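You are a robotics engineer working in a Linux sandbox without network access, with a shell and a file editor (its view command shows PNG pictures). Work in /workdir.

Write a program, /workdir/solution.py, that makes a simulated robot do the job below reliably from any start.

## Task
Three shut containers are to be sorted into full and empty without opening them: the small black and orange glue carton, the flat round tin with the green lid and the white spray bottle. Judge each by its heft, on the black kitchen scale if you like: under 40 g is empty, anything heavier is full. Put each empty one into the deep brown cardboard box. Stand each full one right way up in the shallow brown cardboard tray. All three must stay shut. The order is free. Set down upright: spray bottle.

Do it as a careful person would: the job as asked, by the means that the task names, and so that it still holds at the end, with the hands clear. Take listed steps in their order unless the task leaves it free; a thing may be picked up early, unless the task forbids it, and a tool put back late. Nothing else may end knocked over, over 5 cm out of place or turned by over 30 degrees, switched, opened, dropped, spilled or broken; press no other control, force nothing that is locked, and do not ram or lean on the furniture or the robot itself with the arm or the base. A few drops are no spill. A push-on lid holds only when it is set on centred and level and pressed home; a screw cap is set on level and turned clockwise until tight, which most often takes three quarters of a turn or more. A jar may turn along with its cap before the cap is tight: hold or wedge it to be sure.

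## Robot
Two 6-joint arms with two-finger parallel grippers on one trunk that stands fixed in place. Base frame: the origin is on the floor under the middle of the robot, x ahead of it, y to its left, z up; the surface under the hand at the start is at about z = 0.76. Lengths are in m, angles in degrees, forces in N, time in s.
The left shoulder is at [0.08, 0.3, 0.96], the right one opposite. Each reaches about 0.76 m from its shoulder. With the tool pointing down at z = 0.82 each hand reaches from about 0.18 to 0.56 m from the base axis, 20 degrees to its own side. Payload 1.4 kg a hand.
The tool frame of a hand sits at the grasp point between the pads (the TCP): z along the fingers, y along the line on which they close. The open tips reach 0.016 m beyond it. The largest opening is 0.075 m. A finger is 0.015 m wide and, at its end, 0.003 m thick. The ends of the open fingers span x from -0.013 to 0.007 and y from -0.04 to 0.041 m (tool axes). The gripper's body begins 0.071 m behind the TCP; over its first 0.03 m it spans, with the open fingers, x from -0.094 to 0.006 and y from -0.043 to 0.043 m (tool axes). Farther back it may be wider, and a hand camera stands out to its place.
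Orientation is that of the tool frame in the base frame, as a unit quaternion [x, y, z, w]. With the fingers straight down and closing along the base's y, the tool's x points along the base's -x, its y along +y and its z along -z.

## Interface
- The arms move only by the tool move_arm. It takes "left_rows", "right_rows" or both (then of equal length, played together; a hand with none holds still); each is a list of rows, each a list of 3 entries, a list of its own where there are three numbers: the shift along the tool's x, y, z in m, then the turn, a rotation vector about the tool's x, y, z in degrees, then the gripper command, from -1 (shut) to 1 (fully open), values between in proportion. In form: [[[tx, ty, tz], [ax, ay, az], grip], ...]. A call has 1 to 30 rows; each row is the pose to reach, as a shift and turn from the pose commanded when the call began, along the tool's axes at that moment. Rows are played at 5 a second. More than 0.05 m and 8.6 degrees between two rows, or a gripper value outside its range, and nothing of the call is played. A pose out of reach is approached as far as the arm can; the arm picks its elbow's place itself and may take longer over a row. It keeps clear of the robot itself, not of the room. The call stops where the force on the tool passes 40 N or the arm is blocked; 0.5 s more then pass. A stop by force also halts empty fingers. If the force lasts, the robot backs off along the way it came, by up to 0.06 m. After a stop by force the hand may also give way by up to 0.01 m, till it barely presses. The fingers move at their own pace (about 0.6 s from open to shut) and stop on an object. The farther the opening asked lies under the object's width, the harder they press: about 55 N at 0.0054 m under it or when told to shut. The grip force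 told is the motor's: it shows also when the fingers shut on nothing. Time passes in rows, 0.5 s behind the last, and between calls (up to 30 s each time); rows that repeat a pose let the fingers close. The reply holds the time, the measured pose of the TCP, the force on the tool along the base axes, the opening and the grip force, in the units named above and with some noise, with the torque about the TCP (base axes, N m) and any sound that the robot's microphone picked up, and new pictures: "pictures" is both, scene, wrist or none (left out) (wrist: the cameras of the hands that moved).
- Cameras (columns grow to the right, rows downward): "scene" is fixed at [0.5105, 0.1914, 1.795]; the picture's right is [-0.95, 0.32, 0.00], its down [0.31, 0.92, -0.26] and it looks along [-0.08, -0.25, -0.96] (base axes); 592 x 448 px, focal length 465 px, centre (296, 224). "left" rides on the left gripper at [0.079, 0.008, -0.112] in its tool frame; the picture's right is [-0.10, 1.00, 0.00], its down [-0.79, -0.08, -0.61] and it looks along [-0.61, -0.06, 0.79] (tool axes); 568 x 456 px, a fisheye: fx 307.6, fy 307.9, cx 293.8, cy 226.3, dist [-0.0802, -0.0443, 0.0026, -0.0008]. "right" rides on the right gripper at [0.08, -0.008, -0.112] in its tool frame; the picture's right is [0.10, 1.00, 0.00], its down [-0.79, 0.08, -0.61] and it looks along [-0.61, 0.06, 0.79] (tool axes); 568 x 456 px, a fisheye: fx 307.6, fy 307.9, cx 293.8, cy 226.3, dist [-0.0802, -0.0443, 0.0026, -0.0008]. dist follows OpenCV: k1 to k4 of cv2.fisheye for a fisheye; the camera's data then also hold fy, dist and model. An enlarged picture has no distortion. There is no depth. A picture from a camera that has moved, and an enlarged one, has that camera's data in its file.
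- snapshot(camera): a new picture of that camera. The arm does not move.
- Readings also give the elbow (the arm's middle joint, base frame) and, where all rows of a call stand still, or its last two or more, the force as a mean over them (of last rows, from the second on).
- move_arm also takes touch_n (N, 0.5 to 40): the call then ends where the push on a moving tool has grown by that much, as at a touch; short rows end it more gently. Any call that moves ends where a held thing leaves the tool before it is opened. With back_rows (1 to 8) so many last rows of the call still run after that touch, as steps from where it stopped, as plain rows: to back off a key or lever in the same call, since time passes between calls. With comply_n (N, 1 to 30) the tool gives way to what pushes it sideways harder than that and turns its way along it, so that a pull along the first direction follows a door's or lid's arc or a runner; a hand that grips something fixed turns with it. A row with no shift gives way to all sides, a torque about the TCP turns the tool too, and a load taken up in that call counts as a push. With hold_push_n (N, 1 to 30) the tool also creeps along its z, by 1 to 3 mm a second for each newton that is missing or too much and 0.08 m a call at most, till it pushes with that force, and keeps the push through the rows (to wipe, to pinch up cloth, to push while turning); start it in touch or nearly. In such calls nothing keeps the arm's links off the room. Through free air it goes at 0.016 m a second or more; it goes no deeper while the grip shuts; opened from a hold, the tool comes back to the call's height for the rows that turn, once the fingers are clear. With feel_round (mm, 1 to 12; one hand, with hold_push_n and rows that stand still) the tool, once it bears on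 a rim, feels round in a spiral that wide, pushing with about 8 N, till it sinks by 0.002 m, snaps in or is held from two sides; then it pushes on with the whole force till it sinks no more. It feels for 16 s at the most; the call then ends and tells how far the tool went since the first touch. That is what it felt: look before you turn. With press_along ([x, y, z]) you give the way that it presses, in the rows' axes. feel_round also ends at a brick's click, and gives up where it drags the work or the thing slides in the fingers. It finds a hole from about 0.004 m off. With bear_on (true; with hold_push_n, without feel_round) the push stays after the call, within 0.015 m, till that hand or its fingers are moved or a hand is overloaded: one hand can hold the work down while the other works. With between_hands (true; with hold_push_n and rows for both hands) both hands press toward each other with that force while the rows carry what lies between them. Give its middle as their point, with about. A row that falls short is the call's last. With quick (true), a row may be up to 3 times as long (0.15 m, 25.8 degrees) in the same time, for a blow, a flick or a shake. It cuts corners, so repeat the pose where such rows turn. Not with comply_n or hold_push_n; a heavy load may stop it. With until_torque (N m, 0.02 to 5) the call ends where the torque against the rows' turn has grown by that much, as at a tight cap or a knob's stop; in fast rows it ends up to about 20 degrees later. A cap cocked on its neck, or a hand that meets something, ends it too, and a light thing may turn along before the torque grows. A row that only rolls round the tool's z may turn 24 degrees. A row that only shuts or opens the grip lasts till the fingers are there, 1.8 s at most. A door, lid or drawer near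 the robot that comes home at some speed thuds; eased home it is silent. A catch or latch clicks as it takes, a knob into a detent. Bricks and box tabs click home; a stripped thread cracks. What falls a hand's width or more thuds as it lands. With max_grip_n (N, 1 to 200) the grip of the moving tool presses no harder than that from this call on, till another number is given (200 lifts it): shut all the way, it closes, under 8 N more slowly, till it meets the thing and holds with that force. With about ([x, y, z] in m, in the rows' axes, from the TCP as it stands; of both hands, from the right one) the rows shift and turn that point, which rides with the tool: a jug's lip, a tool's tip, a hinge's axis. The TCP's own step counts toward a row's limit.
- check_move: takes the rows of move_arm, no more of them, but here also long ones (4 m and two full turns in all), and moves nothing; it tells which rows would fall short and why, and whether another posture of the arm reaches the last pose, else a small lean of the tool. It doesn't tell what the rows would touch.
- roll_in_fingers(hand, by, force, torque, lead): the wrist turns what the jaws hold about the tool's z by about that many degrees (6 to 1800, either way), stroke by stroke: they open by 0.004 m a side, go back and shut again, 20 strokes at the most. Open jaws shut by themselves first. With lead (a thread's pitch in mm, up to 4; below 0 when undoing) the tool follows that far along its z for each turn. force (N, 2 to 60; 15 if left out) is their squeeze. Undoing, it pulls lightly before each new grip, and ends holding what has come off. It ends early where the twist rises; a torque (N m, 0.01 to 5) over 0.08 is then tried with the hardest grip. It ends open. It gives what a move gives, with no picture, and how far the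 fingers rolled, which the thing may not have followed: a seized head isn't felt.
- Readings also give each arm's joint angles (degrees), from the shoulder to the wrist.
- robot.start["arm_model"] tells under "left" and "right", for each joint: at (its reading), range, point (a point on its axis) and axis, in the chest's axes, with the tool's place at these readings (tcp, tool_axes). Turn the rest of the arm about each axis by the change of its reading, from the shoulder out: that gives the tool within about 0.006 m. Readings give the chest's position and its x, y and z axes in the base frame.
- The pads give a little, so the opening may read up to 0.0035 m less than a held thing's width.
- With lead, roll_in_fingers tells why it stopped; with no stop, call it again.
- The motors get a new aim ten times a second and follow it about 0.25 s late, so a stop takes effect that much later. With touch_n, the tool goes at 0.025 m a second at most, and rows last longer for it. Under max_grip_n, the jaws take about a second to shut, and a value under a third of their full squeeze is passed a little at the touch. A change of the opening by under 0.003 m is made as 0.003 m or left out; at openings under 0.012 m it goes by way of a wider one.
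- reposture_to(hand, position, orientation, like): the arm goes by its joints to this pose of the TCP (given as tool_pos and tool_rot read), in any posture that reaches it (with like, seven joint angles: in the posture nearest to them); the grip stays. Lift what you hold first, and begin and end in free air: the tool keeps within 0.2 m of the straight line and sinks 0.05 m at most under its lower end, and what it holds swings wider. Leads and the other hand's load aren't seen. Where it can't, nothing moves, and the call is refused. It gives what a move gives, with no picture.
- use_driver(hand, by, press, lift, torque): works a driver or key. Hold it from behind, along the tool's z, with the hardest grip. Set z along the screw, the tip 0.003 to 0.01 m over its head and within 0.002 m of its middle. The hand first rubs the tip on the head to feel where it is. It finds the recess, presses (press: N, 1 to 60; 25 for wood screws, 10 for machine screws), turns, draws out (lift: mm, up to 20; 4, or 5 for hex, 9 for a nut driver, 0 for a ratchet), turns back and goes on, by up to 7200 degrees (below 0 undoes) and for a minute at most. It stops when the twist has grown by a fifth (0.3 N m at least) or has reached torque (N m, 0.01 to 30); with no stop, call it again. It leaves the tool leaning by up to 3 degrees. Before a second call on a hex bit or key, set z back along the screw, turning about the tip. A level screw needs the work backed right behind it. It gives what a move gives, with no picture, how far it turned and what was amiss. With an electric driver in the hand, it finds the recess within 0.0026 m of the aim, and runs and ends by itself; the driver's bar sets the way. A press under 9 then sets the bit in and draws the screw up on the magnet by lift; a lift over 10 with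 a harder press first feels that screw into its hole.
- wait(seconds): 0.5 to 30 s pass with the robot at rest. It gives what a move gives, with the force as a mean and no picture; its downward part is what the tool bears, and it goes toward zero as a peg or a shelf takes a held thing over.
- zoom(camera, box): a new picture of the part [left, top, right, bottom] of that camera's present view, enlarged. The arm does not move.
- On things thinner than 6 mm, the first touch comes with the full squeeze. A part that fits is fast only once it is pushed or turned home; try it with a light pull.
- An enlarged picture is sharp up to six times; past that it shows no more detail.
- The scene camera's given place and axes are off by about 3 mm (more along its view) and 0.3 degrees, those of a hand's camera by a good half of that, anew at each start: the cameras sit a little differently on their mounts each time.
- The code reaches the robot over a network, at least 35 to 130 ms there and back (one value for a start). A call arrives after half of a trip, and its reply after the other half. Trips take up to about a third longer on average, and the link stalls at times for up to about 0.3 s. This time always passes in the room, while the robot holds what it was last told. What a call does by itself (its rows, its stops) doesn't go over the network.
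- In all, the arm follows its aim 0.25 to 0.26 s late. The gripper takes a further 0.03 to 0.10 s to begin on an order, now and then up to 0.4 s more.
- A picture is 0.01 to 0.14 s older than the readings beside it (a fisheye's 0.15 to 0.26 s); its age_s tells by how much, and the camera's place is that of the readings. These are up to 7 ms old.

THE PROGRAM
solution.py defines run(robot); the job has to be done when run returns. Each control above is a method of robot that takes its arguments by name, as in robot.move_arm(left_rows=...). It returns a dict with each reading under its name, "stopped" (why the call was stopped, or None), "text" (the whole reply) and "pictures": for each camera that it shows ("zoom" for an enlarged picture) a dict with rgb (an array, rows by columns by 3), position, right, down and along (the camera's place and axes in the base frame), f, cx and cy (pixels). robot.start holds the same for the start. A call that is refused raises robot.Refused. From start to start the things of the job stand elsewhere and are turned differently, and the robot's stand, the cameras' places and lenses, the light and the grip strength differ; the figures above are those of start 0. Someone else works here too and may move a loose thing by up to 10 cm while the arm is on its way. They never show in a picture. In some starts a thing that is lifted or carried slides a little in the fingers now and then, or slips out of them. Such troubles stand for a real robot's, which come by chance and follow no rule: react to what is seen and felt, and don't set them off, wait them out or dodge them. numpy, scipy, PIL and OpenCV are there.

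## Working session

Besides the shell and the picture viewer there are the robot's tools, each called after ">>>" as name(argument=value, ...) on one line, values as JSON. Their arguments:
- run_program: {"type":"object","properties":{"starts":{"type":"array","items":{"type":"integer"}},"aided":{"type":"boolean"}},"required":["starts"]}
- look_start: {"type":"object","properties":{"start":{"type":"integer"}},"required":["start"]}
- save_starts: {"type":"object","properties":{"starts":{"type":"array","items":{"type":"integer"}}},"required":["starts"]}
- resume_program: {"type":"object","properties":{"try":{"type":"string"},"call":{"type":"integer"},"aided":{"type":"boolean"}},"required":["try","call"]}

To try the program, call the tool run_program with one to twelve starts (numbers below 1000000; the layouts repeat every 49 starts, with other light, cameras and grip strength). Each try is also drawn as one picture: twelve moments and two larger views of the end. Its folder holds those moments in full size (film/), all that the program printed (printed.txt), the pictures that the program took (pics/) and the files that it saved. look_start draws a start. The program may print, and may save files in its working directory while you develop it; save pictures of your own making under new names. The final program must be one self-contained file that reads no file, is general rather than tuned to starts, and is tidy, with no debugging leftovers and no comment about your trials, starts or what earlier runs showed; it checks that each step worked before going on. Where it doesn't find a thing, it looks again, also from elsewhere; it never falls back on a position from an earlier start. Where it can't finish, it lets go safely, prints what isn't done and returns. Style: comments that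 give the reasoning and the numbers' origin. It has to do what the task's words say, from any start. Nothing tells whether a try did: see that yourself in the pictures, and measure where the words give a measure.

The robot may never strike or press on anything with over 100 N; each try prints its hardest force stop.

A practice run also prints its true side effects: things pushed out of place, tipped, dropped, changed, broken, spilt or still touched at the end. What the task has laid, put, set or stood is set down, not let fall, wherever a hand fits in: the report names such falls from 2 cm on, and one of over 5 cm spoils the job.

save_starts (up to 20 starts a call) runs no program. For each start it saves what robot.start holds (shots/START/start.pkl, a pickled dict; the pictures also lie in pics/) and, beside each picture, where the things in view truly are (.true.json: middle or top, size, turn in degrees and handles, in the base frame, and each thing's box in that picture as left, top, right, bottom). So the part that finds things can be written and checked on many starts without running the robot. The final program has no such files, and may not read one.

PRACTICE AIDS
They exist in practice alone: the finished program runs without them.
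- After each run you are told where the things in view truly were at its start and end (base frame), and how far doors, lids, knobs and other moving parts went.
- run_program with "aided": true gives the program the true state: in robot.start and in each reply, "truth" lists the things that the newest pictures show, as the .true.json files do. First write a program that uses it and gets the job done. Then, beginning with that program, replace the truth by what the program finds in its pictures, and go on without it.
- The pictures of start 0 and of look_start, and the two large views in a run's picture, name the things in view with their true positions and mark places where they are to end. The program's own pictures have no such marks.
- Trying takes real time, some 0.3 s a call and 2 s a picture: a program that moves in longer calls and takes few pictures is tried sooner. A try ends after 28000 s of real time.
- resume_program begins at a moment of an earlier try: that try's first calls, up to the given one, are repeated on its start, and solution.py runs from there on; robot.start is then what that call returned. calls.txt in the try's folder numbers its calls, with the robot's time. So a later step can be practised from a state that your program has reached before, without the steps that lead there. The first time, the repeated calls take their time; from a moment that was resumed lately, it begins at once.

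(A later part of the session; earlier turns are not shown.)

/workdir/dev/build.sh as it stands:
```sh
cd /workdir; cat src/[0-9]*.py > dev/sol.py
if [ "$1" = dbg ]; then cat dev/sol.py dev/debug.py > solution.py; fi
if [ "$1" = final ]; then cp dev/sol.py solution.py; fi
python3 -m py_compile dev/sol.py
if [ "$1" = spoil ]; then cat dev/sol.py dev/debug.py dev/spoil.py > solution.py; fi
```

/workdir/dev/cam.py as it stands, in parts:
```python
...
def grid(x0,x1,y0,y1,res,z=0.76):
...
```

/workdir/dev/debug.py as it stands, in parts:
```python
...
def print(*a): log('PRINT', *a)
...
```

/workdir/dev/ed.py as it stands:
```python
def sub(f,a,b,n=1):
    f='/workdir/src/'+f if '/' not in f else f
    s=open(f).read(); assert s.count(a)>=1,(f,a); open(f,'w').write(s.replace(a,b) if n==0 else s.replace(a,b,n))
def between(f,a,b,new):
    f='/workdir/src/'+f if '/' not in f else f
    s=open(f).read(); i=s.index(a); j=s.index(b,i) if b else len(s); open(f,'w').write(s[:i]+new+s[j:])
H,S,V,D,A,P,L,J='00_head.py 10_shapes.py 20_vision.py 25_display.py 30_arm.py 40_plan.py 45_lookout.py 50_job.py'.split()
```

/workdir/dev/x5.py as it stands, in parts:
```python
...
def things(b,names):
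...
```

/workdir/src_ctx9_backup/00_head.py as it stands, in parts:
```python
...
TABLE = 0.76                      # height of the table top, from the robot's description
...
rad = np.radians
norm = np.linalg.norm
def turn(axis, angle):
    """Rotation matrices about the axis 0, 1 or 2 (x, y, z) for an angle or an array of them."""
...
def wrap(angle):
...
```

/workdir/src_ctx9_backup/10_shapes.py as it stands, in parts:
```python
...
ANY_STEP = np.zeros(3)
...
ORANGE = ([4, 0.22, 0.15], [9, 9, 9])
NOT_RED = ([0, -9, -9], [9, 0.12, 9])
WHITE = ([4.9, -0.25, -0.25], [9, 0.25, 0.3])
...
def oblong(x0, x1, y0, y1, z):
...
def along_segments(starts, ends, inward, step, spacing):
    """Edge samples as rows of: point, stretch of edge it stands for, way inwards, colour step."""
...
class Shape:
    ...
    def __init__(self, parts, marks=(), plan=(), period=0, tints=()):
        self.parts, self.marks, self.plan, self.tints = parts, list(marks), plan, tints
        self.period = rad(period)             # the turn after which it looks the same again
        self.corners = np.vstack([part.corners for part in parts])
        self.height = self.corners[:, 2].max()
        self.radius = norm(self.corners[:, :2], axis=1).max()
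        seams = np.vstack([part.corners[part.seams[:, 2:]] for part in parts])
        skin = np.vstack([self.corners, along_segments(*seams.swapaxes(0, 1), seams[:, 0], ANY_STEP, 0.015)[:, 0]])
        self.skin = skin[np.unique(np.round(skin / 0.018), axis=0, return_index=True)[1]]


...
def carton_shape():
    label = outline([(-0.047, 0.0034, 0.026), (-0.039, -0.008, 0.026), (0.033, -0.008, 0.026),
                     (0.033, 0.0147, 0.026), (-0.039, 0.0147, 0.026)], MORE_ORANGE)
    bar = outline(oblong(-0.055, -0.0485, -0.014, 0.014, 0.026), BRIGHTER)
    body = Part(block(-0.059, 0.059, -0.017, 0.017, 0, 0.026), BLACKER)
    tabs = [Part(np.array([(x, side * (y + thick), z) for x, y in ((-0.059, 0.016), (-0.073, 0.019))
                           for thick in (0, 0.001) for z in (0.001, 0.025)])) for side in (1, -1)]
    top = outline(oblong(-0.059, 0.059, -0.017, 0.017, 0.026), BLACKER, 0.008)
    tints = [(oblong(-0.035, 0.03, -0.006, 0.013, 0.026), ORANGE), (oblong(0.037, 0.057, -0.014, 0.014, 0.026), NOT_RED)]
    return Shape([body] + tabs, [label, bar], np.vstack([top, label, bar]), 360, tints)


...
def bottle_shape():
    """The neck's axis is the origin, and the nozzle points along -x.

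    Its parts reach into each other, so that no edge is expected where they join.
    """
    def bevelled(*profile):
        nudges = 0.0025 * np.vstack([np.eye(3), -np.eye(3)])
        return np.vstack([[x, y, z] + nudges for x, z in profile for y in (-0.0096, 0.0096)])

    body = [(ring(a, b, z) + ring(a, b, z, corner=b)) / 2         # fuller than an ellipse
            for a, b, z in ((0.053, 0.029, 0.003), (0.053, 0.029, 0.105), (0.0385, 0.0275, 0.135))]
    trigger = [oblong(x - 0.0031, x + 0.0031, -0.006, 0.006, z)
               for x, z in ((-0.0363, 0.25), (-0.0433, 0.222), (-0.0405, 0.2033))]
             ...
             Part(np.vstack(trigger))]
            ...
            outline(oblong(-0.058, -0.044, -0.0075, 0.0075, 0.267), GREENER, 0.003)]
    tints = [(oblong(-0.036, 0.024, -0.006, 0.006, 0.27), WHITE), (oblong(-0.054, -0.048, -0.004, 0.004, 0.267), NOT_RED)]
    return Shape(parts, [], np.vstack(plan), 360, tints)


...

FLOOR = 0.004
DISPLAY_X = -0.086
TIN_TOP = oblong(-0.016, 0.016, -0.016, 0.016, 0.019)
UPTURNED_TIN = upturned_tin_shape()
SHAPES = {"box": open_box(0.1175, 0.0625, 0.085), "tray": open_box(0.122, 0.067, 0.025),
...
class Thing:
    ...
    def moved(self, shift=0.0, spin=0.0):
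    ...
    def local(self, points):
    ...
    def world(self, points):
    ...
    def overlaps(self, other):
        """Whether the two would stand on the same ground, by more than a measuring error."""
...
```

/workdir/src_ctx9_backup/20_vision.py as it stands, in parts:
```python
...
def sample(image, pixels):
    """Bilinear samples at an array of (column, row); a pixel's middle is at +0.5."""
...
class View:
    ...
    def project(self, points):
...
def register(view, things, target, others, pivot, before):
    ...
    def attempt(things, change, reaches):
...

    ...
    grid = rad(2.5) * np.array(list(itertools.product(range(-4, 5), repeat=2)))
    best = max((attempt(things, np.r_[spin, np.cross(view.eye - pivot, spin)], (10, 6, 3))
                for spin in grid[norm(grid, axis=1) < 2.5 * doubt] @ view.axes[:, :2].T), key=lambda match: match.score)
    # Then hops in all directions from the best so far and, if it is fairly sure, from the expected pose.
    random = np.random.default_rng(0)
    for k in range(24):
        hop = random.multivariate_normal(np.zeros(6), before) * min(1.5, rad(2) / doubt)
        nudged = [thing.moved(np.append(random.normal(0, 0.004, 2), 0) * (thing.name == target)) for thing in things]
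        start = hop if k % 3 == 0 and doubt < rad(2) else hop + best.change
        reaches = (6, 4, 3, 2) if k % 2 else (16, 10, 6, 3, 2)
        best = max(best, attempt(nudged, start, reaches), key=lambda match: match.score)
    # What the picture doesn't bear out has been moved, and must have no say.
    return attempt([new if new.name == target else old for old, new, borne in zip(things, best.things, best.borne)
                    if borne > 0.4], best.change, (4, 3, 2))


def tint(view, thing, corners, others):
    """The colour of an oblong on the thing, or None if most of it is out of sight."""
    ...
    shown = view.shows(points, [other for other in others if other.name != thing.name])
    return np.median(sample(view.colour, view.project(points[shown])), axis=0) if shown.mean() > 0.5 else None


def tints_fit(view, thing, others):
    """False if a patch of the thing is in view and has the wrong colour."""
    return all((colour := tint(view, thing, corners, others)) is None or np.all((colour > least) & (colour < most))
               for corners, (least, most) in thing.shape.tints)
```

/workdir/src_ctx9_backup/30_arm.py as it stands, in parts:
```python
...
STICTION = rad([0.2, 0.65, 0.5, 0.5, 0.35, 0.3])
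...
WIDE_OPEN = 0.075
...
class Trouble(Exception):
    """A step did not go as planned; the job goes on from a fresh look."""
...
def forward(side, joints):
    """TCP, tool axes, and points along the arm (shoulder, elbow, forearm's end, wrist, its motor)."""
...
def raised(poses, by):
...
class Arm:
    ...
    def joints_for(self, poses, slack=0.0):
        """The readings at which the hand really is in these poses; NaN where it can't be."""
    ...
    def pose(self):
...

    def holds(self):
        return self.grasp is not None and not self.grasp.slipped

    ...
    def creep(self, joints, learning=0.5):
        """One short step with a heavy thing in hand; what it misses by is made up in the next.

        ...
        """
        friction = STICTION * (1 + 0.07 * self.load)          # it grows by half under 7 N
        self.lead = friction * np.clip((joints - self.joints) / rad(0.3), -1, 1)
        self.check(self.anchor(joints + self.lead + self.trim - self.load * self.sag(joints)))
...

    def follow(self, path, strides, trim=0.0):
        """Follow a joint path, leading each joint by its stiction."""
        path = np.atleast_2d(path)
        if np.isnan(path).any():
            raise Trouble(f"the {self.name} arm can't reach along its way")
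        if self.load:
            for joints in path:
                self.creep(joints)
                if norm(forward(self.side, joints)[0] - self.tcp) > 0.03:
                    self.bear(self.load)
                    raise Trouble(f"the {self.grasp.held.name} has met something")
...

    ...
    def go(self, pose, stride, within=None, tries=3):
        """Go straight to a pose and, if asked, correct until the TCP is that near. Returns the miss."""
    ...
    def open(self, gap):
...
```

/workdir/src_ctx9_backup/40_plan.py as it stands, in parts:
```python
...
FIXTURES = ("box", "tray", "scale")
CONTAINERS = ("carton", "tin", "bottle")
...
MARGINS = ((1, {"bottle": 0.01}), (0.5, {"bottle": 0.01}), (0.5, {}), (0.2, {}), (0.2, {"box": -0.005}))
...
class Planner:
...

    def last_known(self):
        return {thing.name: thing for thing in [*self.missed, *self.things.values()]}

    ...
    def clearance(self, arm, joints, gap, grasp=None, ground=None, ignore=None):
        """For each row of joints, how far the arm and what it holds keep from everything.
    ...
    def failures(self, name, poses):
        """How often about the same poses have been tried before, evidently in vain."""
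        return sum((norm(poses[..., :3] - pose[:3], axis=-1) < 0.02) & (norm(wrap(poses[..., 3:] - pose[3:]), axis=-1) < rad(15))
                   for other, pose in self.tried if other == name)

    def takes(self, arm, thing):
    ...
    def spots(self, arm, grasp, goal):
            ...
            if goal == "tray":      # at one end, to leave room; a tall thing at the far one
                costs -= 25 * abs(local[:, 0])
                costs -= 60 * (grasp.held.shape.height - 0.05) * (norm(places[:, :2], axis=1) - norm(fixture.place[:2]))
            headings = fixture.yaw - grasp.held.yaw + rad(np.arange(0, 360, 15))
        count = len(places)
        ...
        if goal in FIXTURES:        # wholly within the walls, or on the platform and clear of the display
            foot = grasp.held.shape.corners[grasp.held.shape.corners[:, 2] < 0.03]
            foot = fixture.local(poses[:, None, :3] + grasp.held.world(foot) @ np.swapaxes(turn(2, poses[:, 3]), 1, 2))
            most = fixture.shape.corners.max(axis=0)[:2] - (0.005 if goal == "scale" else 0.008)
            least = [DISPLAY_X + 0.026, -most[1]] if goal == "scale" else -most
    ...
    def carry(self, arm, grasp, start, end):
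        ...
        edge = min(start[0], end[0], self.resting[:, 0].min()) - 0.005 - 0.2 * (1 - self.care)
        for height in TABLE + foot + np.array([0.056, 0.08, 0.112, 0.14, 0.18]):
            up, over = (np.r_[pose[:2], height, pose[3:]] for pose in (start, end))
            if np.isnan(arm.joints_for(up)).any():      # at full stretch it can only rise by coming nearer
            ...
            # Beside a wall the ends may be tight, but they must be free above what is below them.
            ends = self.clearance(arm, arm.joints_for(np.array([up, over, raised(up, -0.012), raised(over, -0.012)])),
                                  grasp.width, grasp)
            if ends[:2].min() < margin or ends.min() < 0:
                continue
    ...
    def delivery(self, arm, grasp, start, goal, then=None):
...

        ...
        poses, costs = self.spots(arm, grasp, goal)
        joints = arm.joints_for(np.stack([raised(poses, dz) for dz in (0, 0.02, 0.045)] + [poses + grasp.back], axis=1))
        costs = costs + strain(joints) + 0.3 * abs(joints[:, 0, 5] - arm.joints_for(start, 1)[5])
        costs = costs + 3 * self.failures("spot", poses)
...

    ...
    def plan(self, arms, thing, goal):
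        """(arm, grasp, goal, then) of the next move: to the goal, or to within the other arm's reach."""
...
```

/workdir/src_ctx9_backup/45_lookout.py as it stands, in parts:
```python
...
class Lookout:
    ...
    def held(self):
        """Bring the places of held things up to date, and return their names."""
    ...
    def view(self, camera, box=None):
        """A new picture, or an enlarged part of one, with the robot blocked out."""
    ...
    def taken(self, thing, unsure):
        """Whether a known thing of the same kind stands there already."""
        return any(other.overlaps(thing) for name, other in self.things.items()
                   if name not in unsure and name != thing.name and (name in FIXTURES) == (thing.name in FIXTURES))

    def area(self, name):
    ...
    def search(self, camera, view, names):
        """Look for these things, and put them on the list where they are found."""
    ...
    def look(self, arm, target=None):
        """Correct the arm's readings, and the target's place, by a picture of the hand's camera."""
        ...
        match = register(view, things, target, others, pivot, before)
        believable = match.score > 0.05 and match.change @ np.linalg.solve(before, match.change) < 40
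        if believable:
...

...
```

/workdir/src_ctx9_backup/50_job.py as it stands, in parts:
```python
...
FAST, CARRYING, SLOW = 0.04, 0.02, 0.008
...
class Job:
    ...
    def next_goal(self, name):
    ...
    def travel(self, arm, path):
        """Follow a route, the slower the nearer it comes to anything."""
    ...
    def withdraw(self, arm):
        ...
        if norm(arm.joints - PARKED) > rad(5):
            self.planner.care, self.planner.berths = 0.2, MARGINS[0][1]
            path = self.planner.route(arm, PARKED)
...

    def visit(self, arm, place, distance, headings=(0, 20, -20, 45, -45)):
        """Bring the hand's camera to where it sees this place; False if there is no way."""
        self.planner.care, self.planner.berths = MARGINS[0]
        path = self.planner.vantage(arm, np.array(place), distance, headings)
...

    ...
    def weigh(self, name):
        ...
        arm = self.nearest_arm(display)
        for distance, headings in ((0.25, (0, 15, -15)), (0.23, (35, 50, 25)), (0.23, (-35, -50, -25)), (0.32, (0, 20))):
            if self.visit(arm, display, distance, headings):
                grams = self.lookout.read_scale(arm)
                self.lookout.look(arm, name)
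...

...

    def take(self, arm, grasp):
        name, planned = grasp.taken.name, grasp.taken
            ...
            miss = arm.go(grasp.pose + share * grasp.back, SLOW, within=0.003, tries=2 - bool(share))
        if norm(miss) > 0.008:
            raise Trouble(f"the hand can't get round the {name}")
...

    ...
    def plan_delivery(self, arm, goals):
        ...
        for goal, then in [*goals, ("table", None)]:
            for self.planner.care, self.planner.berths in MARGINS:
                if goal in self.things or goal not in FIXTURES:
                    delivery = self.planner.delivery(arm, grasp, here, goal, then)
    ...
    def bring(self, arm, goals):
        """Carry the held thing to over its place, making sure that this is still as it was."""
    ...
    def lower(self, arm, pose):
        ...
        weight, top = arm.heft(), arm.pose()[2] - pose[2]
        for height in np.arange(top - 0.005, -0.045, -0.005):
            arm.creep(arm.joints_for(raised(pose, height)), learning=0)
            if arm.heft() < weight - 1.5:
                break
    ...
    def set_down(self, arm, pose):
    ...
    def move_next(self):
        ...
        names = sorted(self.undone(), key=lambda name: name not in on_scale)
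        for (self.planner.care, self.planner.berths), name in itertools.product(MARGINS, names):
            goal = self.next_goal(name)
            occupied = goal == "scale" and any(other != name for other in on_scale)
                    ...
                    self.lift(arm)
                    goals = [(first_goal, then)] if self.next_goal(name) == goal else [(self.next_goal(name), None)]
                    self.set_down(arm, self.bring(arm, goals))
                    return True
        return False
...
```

```bash
cd /workdir/dev; cat > e9.py <<'EOF'
from ed import *
# ---- shapes
sub(S,'''    tints = [(oblong(-0.035, 0.03, -0.006, 0.013, 0.026), ORANGE), (oblong(0.037, 0.057, -0.014, 0.014, 0.026), NOT_RED)]
''','''    tints = [(oblong(-0.035, 0.03, -0.006, 0.013, 0.026), ORANGE),
             (oblong(0.037, 0.057, -0.014, 0.014, 0.026), NOT_RED)]
''')
sub(S,'''    tints = [(oblong(-0.036, 0.024, -0.006, 0.006, 0.27), WHITE), (oblong(-0.054, -0.048, -0.004, 0.004, 0.267), NOT_RED)]
''','''    tints = [(oblong(-0.036, 0.024, -0.006, 0.006, 0.27), WHITE),
             (oblong(-0.054, -0.048, -0.004, 0.004, 0.267), NOT_RED)]
''')
sub(S,'''        skin = np.vstack([self.corners, along_segments(*seams.swapaxes(0, 1), seams[:, 0], ANY_STEP, 0.015)[:, 0]])
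''','''        on_seams = along_segments(*seams.swapaxes(0, 1), seams[:, 0], ANY_STEP, 0.015)[:, 0]
        skin = np.vstack([self.corners, on_seams])      # thinned to one point in each 18 mm cube
''')
sub(S,'''FLOOR = 0.004
DISPLAY_X = -0.086
TIN_TOP = oblong(-0.016, 0.016, -0.016, 0.016, 0.019)
''','''FLOOR = 0.004                      # height of the floors of box and tray over the table
DISPLAY_X = -0.086                 # middle of the display, from the middle of the scale
TIN_TOP = oblong(-0.016, 0.016, -0.016, 0.016, 0.019)
''')
# ---- vision
sub(V,'''    best = max((attempt(things, np.r_[spin, np.cross(view.eye - pivot, spin)], (10, 6, 3))
                for spin in grid[norm(grid, axis=1) < 2.5 * doubt] @ view.axes[:, :2].T), key=lambda match: match.score)
''','''    spins = grid[norm(grid, axis=1) < 2.5 * doubt] @ view.axes[:, :2].T
    best = max((attempt(things, np.r_[spin, np.cross(view.eye - pivot, spin)], (10, 6, 3)) for spin in spins),
               key=lambda match: match.score)
''')
sub(V,'''        nudged = [thing.moved(np.append(random.normal(0, 0.004, 2), 0) * (thing.name == target)) for thing in things]
''','''        nudged = [thing.moved(np.append(random.normal(0, 0.004, 2), 0) * (thing.name == target))
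                  for thing in things]
''')
sub(V,'''    return attempt([new if new.name == target else old for old, new, borne in zip(things, best.things, best.borne)
                    if borne > 0.4], best.change, (4, 3, 2))
''','''    kept = [new if new.name == target else old
            for old, new, borne in zip(things, best.things, best.borne) if borne > 0.4]
    return attempt(kept, best.change, (4, 3, 2))
''')
sub(V,'''    return all((colour := tint(view, thing, corners, others)) is None or np.all((colour > least) & (colour < most))
               for corners, (least, most) in thing.shape.tints)
''','''    patches = [(tint(view, thing, corners, others), *bounds) for corners, bounds in thing.shape.tints]
    return all(colour is None or np.all((colour > least) & (colour < most)) for colour, least, most in patches)
''')
sub(V,'''    return np.median(sample(view.colour, view.project(points[shown])), axis=0) if shown.mean() > 0.5 else None
''','''    if shown.mean() <= 0.5:
        return None
    return np.median(sample(view.colour, view.project(points[shown])), axis=0)
''')
# ---- arm
sub(A,'''        friction = STICTION * (1 + 0.07 * self.load)          # it grows by half under 7 N
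''','''        self.must_reach(joints)
        friction = STICTION * (1 + 0.07 * self.load)          # it grows by half under 7 N
''')
sub(A,'''        if np.isnan(path).any():
            raise Trouble(f"the {self.name} arm can't reach along its way")
''','''        self.must_reach(path)
''')
sub(A,'''    def holds(self):
''','''    def must_reach(self, joints):
        if np.isnan(joints).any():
            raise Trouble(f"the {self.name} arm can't reach along its way")

    def holds(self):
''')
sub(A,'''                if norm(forward(self.side, joints)[0] - self.tcp) > 0.03:
''','''                if norm(forward(self.side, joints)[0] - self.tcp) > 0.03:     # twice what friction explains
''')
# ---- plan
sub(P,'''    def last_known(self):
''','''    def keep_off(self, care, berths):
        """Choose how widely the plans from now on keep off things (see MARGINS)."""
        self.care, self.berths = care, berths

    def last_known(self):
''')
sub(P,'''        return sum((norm(poses[..., :3] - pose[:3], axis=-1) < 0.02) & (norm(wrap(poses[..., 3:] - pose[3:]), axis=-1) < rad(15))
''','''        return sum((norm(poses[..., :3] - pose[:3], axis=-1) < 0.02)
                   & (norm(wrap(poses[..., 3:] - pose[3:]), axis=-1) < rad(15))
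''')
sub(P,'''                costs -= 25 * abs(local[:, 0])
                costs -= 60 * (grasp.held.shape.height - 0.05) * (norm(places[:, :2], axis=1) - norm(fixture.place[:2]))
''','''                farther = norm(places[:, :2], axis=1) - norm(fixture.place[:2])
                costs -= 25 * abs(local[:, 0]) + 60 * (grasp.held.shape.height - 0.05) * farther
''')
sub(P,'''            foot = grasp.held.shape.corners[grasp.held.shape.corners[:, 2] < 0.03]
            foot = fixture.local(poses[:, None, :3] + grasp.held.world(foot) @ np.swapaxes(turn(2, poses[:, 3]), 1, 2))
''','''            foot = grasp.held.world(grasp.held.shape.corners[grasp.held.shape.corners[:, 2] < 0.03])
            foot = fixture.local(poses[:, None, :3] + foot @ np.swapaxes(turn(2, poses[:, 3]), 1, 2))
''')
sub(P,'''        joints = arm.joints_for(np.stack([raised(poses, dz) for dz in (0, 0.02, 0.045)] + [poses + grasp.back], axis=1))
''','''        stages = [raised(poses, dz) for dz in (0, 0.02, 0.045)] + [poses + grasp.back]
        joints = arm.joints_for(np.stack(stages, axis=1))
''')
sub(P,'''        for height in TABLE + foot + np.array([0.056, 0.08, 0.112, 0.14, 0.18]):
''','''        # The first height clears the tray's rim by 3 cm, the third the box's.
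        for height in TABLE + foot + np.array([0.056, 0.08, 0.112, 0.14, 0.18]):
''')
sub(P,'''            ends = self.clearance(arm, arm.joints_for(np.array([up, over, raised(up, -0.012), raised(over, -0.012)])),
                                  grasp.width, grasp)
''','''            corners = np.array([up, over, raised(up, -0.012), raised(over, -0.012)])
            ends = self.clearance(arm, arm.joints_for(corners), grasp.width, grasp)
''')
# ---- lookout
sub(L,'''        return any(other.overlaps(thing) for name, other in self.things.items()
                   if name not in unsure and name != thing.name and (name in FIXTURES) == (thing.name in FIXTURES))
''','''        kind = FIXTURES if thing.name in FIXTURES else CONTAINERS
        return any(other.overlaps(thing) for name, other in self.things.items()
                   if name in kind and name != thing.name and name not in unsure)
''')
sub(L,'''        believable = match.score''','''        # Six normal errors pass a summed square of 40 less than once in a million times.
        believable = match.score''')
# ---- job
sub(J,'self.planner.care, self.planner.berths = 0.2, MARGINS[0][1]','self.planner.keep_off(MARGINS[-1][0], MARGINS[0][1])      # tight if need be, but wide of the bottle')
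sub(J,'self.planner.care, self.planner.berths = MARGINS[0]','self.planner.keep_off(*MARGINS[0])')
sub(J,'''            for self.planner.care, self.planner.berths in MARGINS:
                if goal''','''            for margins in MARGINS:
                self.planner.keep_off(*margins)
                if goal''')
sub(J,'''        for (self.planner.care, self.planner.berths), name in itertools.product(MARGINS, names):
''','''        for margins, name in itertools.product(MARGINS, names):
            self.planner.keep_off(*margins)
''')
sub(J,'''        for distance, headings in ((0.25, (0, 15, -15)), (0.23, (35, 50, 25)), (0.23, (-35, -50, -25)), (0.32, (0, 20))):
''','''        for distance, headings in ((0.25, (0, 15, -15)), (0.23, (35, 50, 25)),
                                   (0.23, (-35, -50, -25)), (0.32, (0, 20))):
''')
between(J,'    def take(self, arm, grasp):','        if norm(miss) > 0.008:','''    def aim(self, arm, grasp, planned):
        """Shift the grasp to where the hand's camera sees the thing, unless that needs a new plan."""
        self.lookout.look(arm, planned.name)
        grasp.follow(self.things[planned.name])
        if norm(grasp.taken.place - planned.place) > 0.02:
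            raise Trouble(f"the {planned.name} has been moved")
        arm.way_out = grasp.pose + grasp.back

    def take(self, arm, grasp):
        name, planned = grasp.taken.name, grasp.taken
        self.planner.tried.append((name, grasp.pose))
        self.travel(arm, grasp.route)
        if grasp.gap < WIDE_OPEN:
            arm.open(grasp.gap)
        # Look from the end of the route and once more half way in, just short of the thing.
        self.aim(arm, grasp, planned)
        arm.go(grasp.pose + grasp.back, SLOW)
        arm.go(grasp.pose + grasp.back / 2, SLOW, within=0.003, tries=1)
        self.aim(arm, grasp, planned)
        arm.go(grasp.pose + grasp.back / 2, SLOW, within=0.003, tries=2)
        miss = arm.go(grasp.pose, SLOW, within=0.003, tries=2)
''')
sub(J,'''        for height in np.arange(top - 0.005, -0.045, -0.005):
            arm.creep(arm.joints_for(raised(pose, height)), learning=0)
''','''        steps = arm.joints_for(raised(pose, np.arange(top - 0.005, -0.045, -0.005)))
        for joints in steps[~np.isnan(steps).any(axis=1)]:
            arm.creep(joints, learning=0)
''')
sub(J,'''                    goals = [(first_goal, then)] if self.next_goal(name) == goal else [(self.next_goal(name), None)]
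                    self.set_down(arm, self.bring(arm, goals))
''','''                    if self.next_goal(name) != goal:      # its heft has decided otherwise
                        first_goal, then = self.next_goal(name), None
                    self.set_down(arm, self.bring(arm, [(first_goal, then)]))
''')
EOF
python3 e9.py; cd ..; sh dev/build.sh final; awk 'length>112{print FILENAME":"FNR": "length": "$0}' src/*.py
grep -h "creep" runs/03[456]_*/log.txt | python3 -c "
import sys,re,numpy as np
v=[]
for l in sys.stdin:
    m=re.search(r'miss \[([^\]]*)\]',l); a=np.array(m.group(1).split(),float); v.append(a)
v=np.array(v); n=np.linalg.norm(v,axis=1); print(len(v), np.percentile(n,[50,90,99,100])); k=v[:,2]<2; print(np.percentile(n[k],[50,90,99,99.9,100]))"
```

```text
src/20_vision.py:225: 114:         things, change, after = fit(trial, things, leeways, others, reaches, (pivot + change[3:], before, change))
src/40_plan.py:340: 113:                 if np.isnan(joints).any() or abs(np.diff(joints, axis=0)).max() > 0.35 or way[:, 0].min() < edge:
src/40_plan.py:342: 114:                 need = np.minimum(*(ends[k] - 0.002 + 0.2 * norm((way - way[-k])[:, :2], axis=1) for k in (0, 1)))
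src/45_lookout.py:67: 114:         for score, thing in [pair for shape in shapes for pair in candidates(view, name, shape, self.area(name))]:
src/45_lookout.py:76: 116:             again = any(other.shape is thing.shape and norm(thing.place - other.place) < 0.01 for _, other in found)
src/45_lookout.py:95: 117:             found = [pair for name in rivals if name in names for pair in self.sightings(camera, view, name, unsure)]
src/45_lookout.py:123: 116:         in_sight = {thing.name: visible_edges(view, thing, others)[1] for thing in others if thing.name not in held}
src/45_lookout.py:132: 113:         seen = [thing for thing, borne in zip(match.things, match.borne) if thing.name == target and borne > 0.5]
src/45_lookout.py:148: 113:         shape = tin.shape if colour is None else UPTURNED_TIN if colour[1] - colour[2] > -0.22 else SHAPES["tin"]
src/50_job.py:33: 113:                 if name in self.fallen or name not in self.goals or self.stands_in(name) != self.next_goal(name)]
1632 [ 1.8801591   7.93372255 26.53518929 46.8261679 ]
[ 1.53948043  7.09288369  8.52854469 14.84184838 16.30490724]
```

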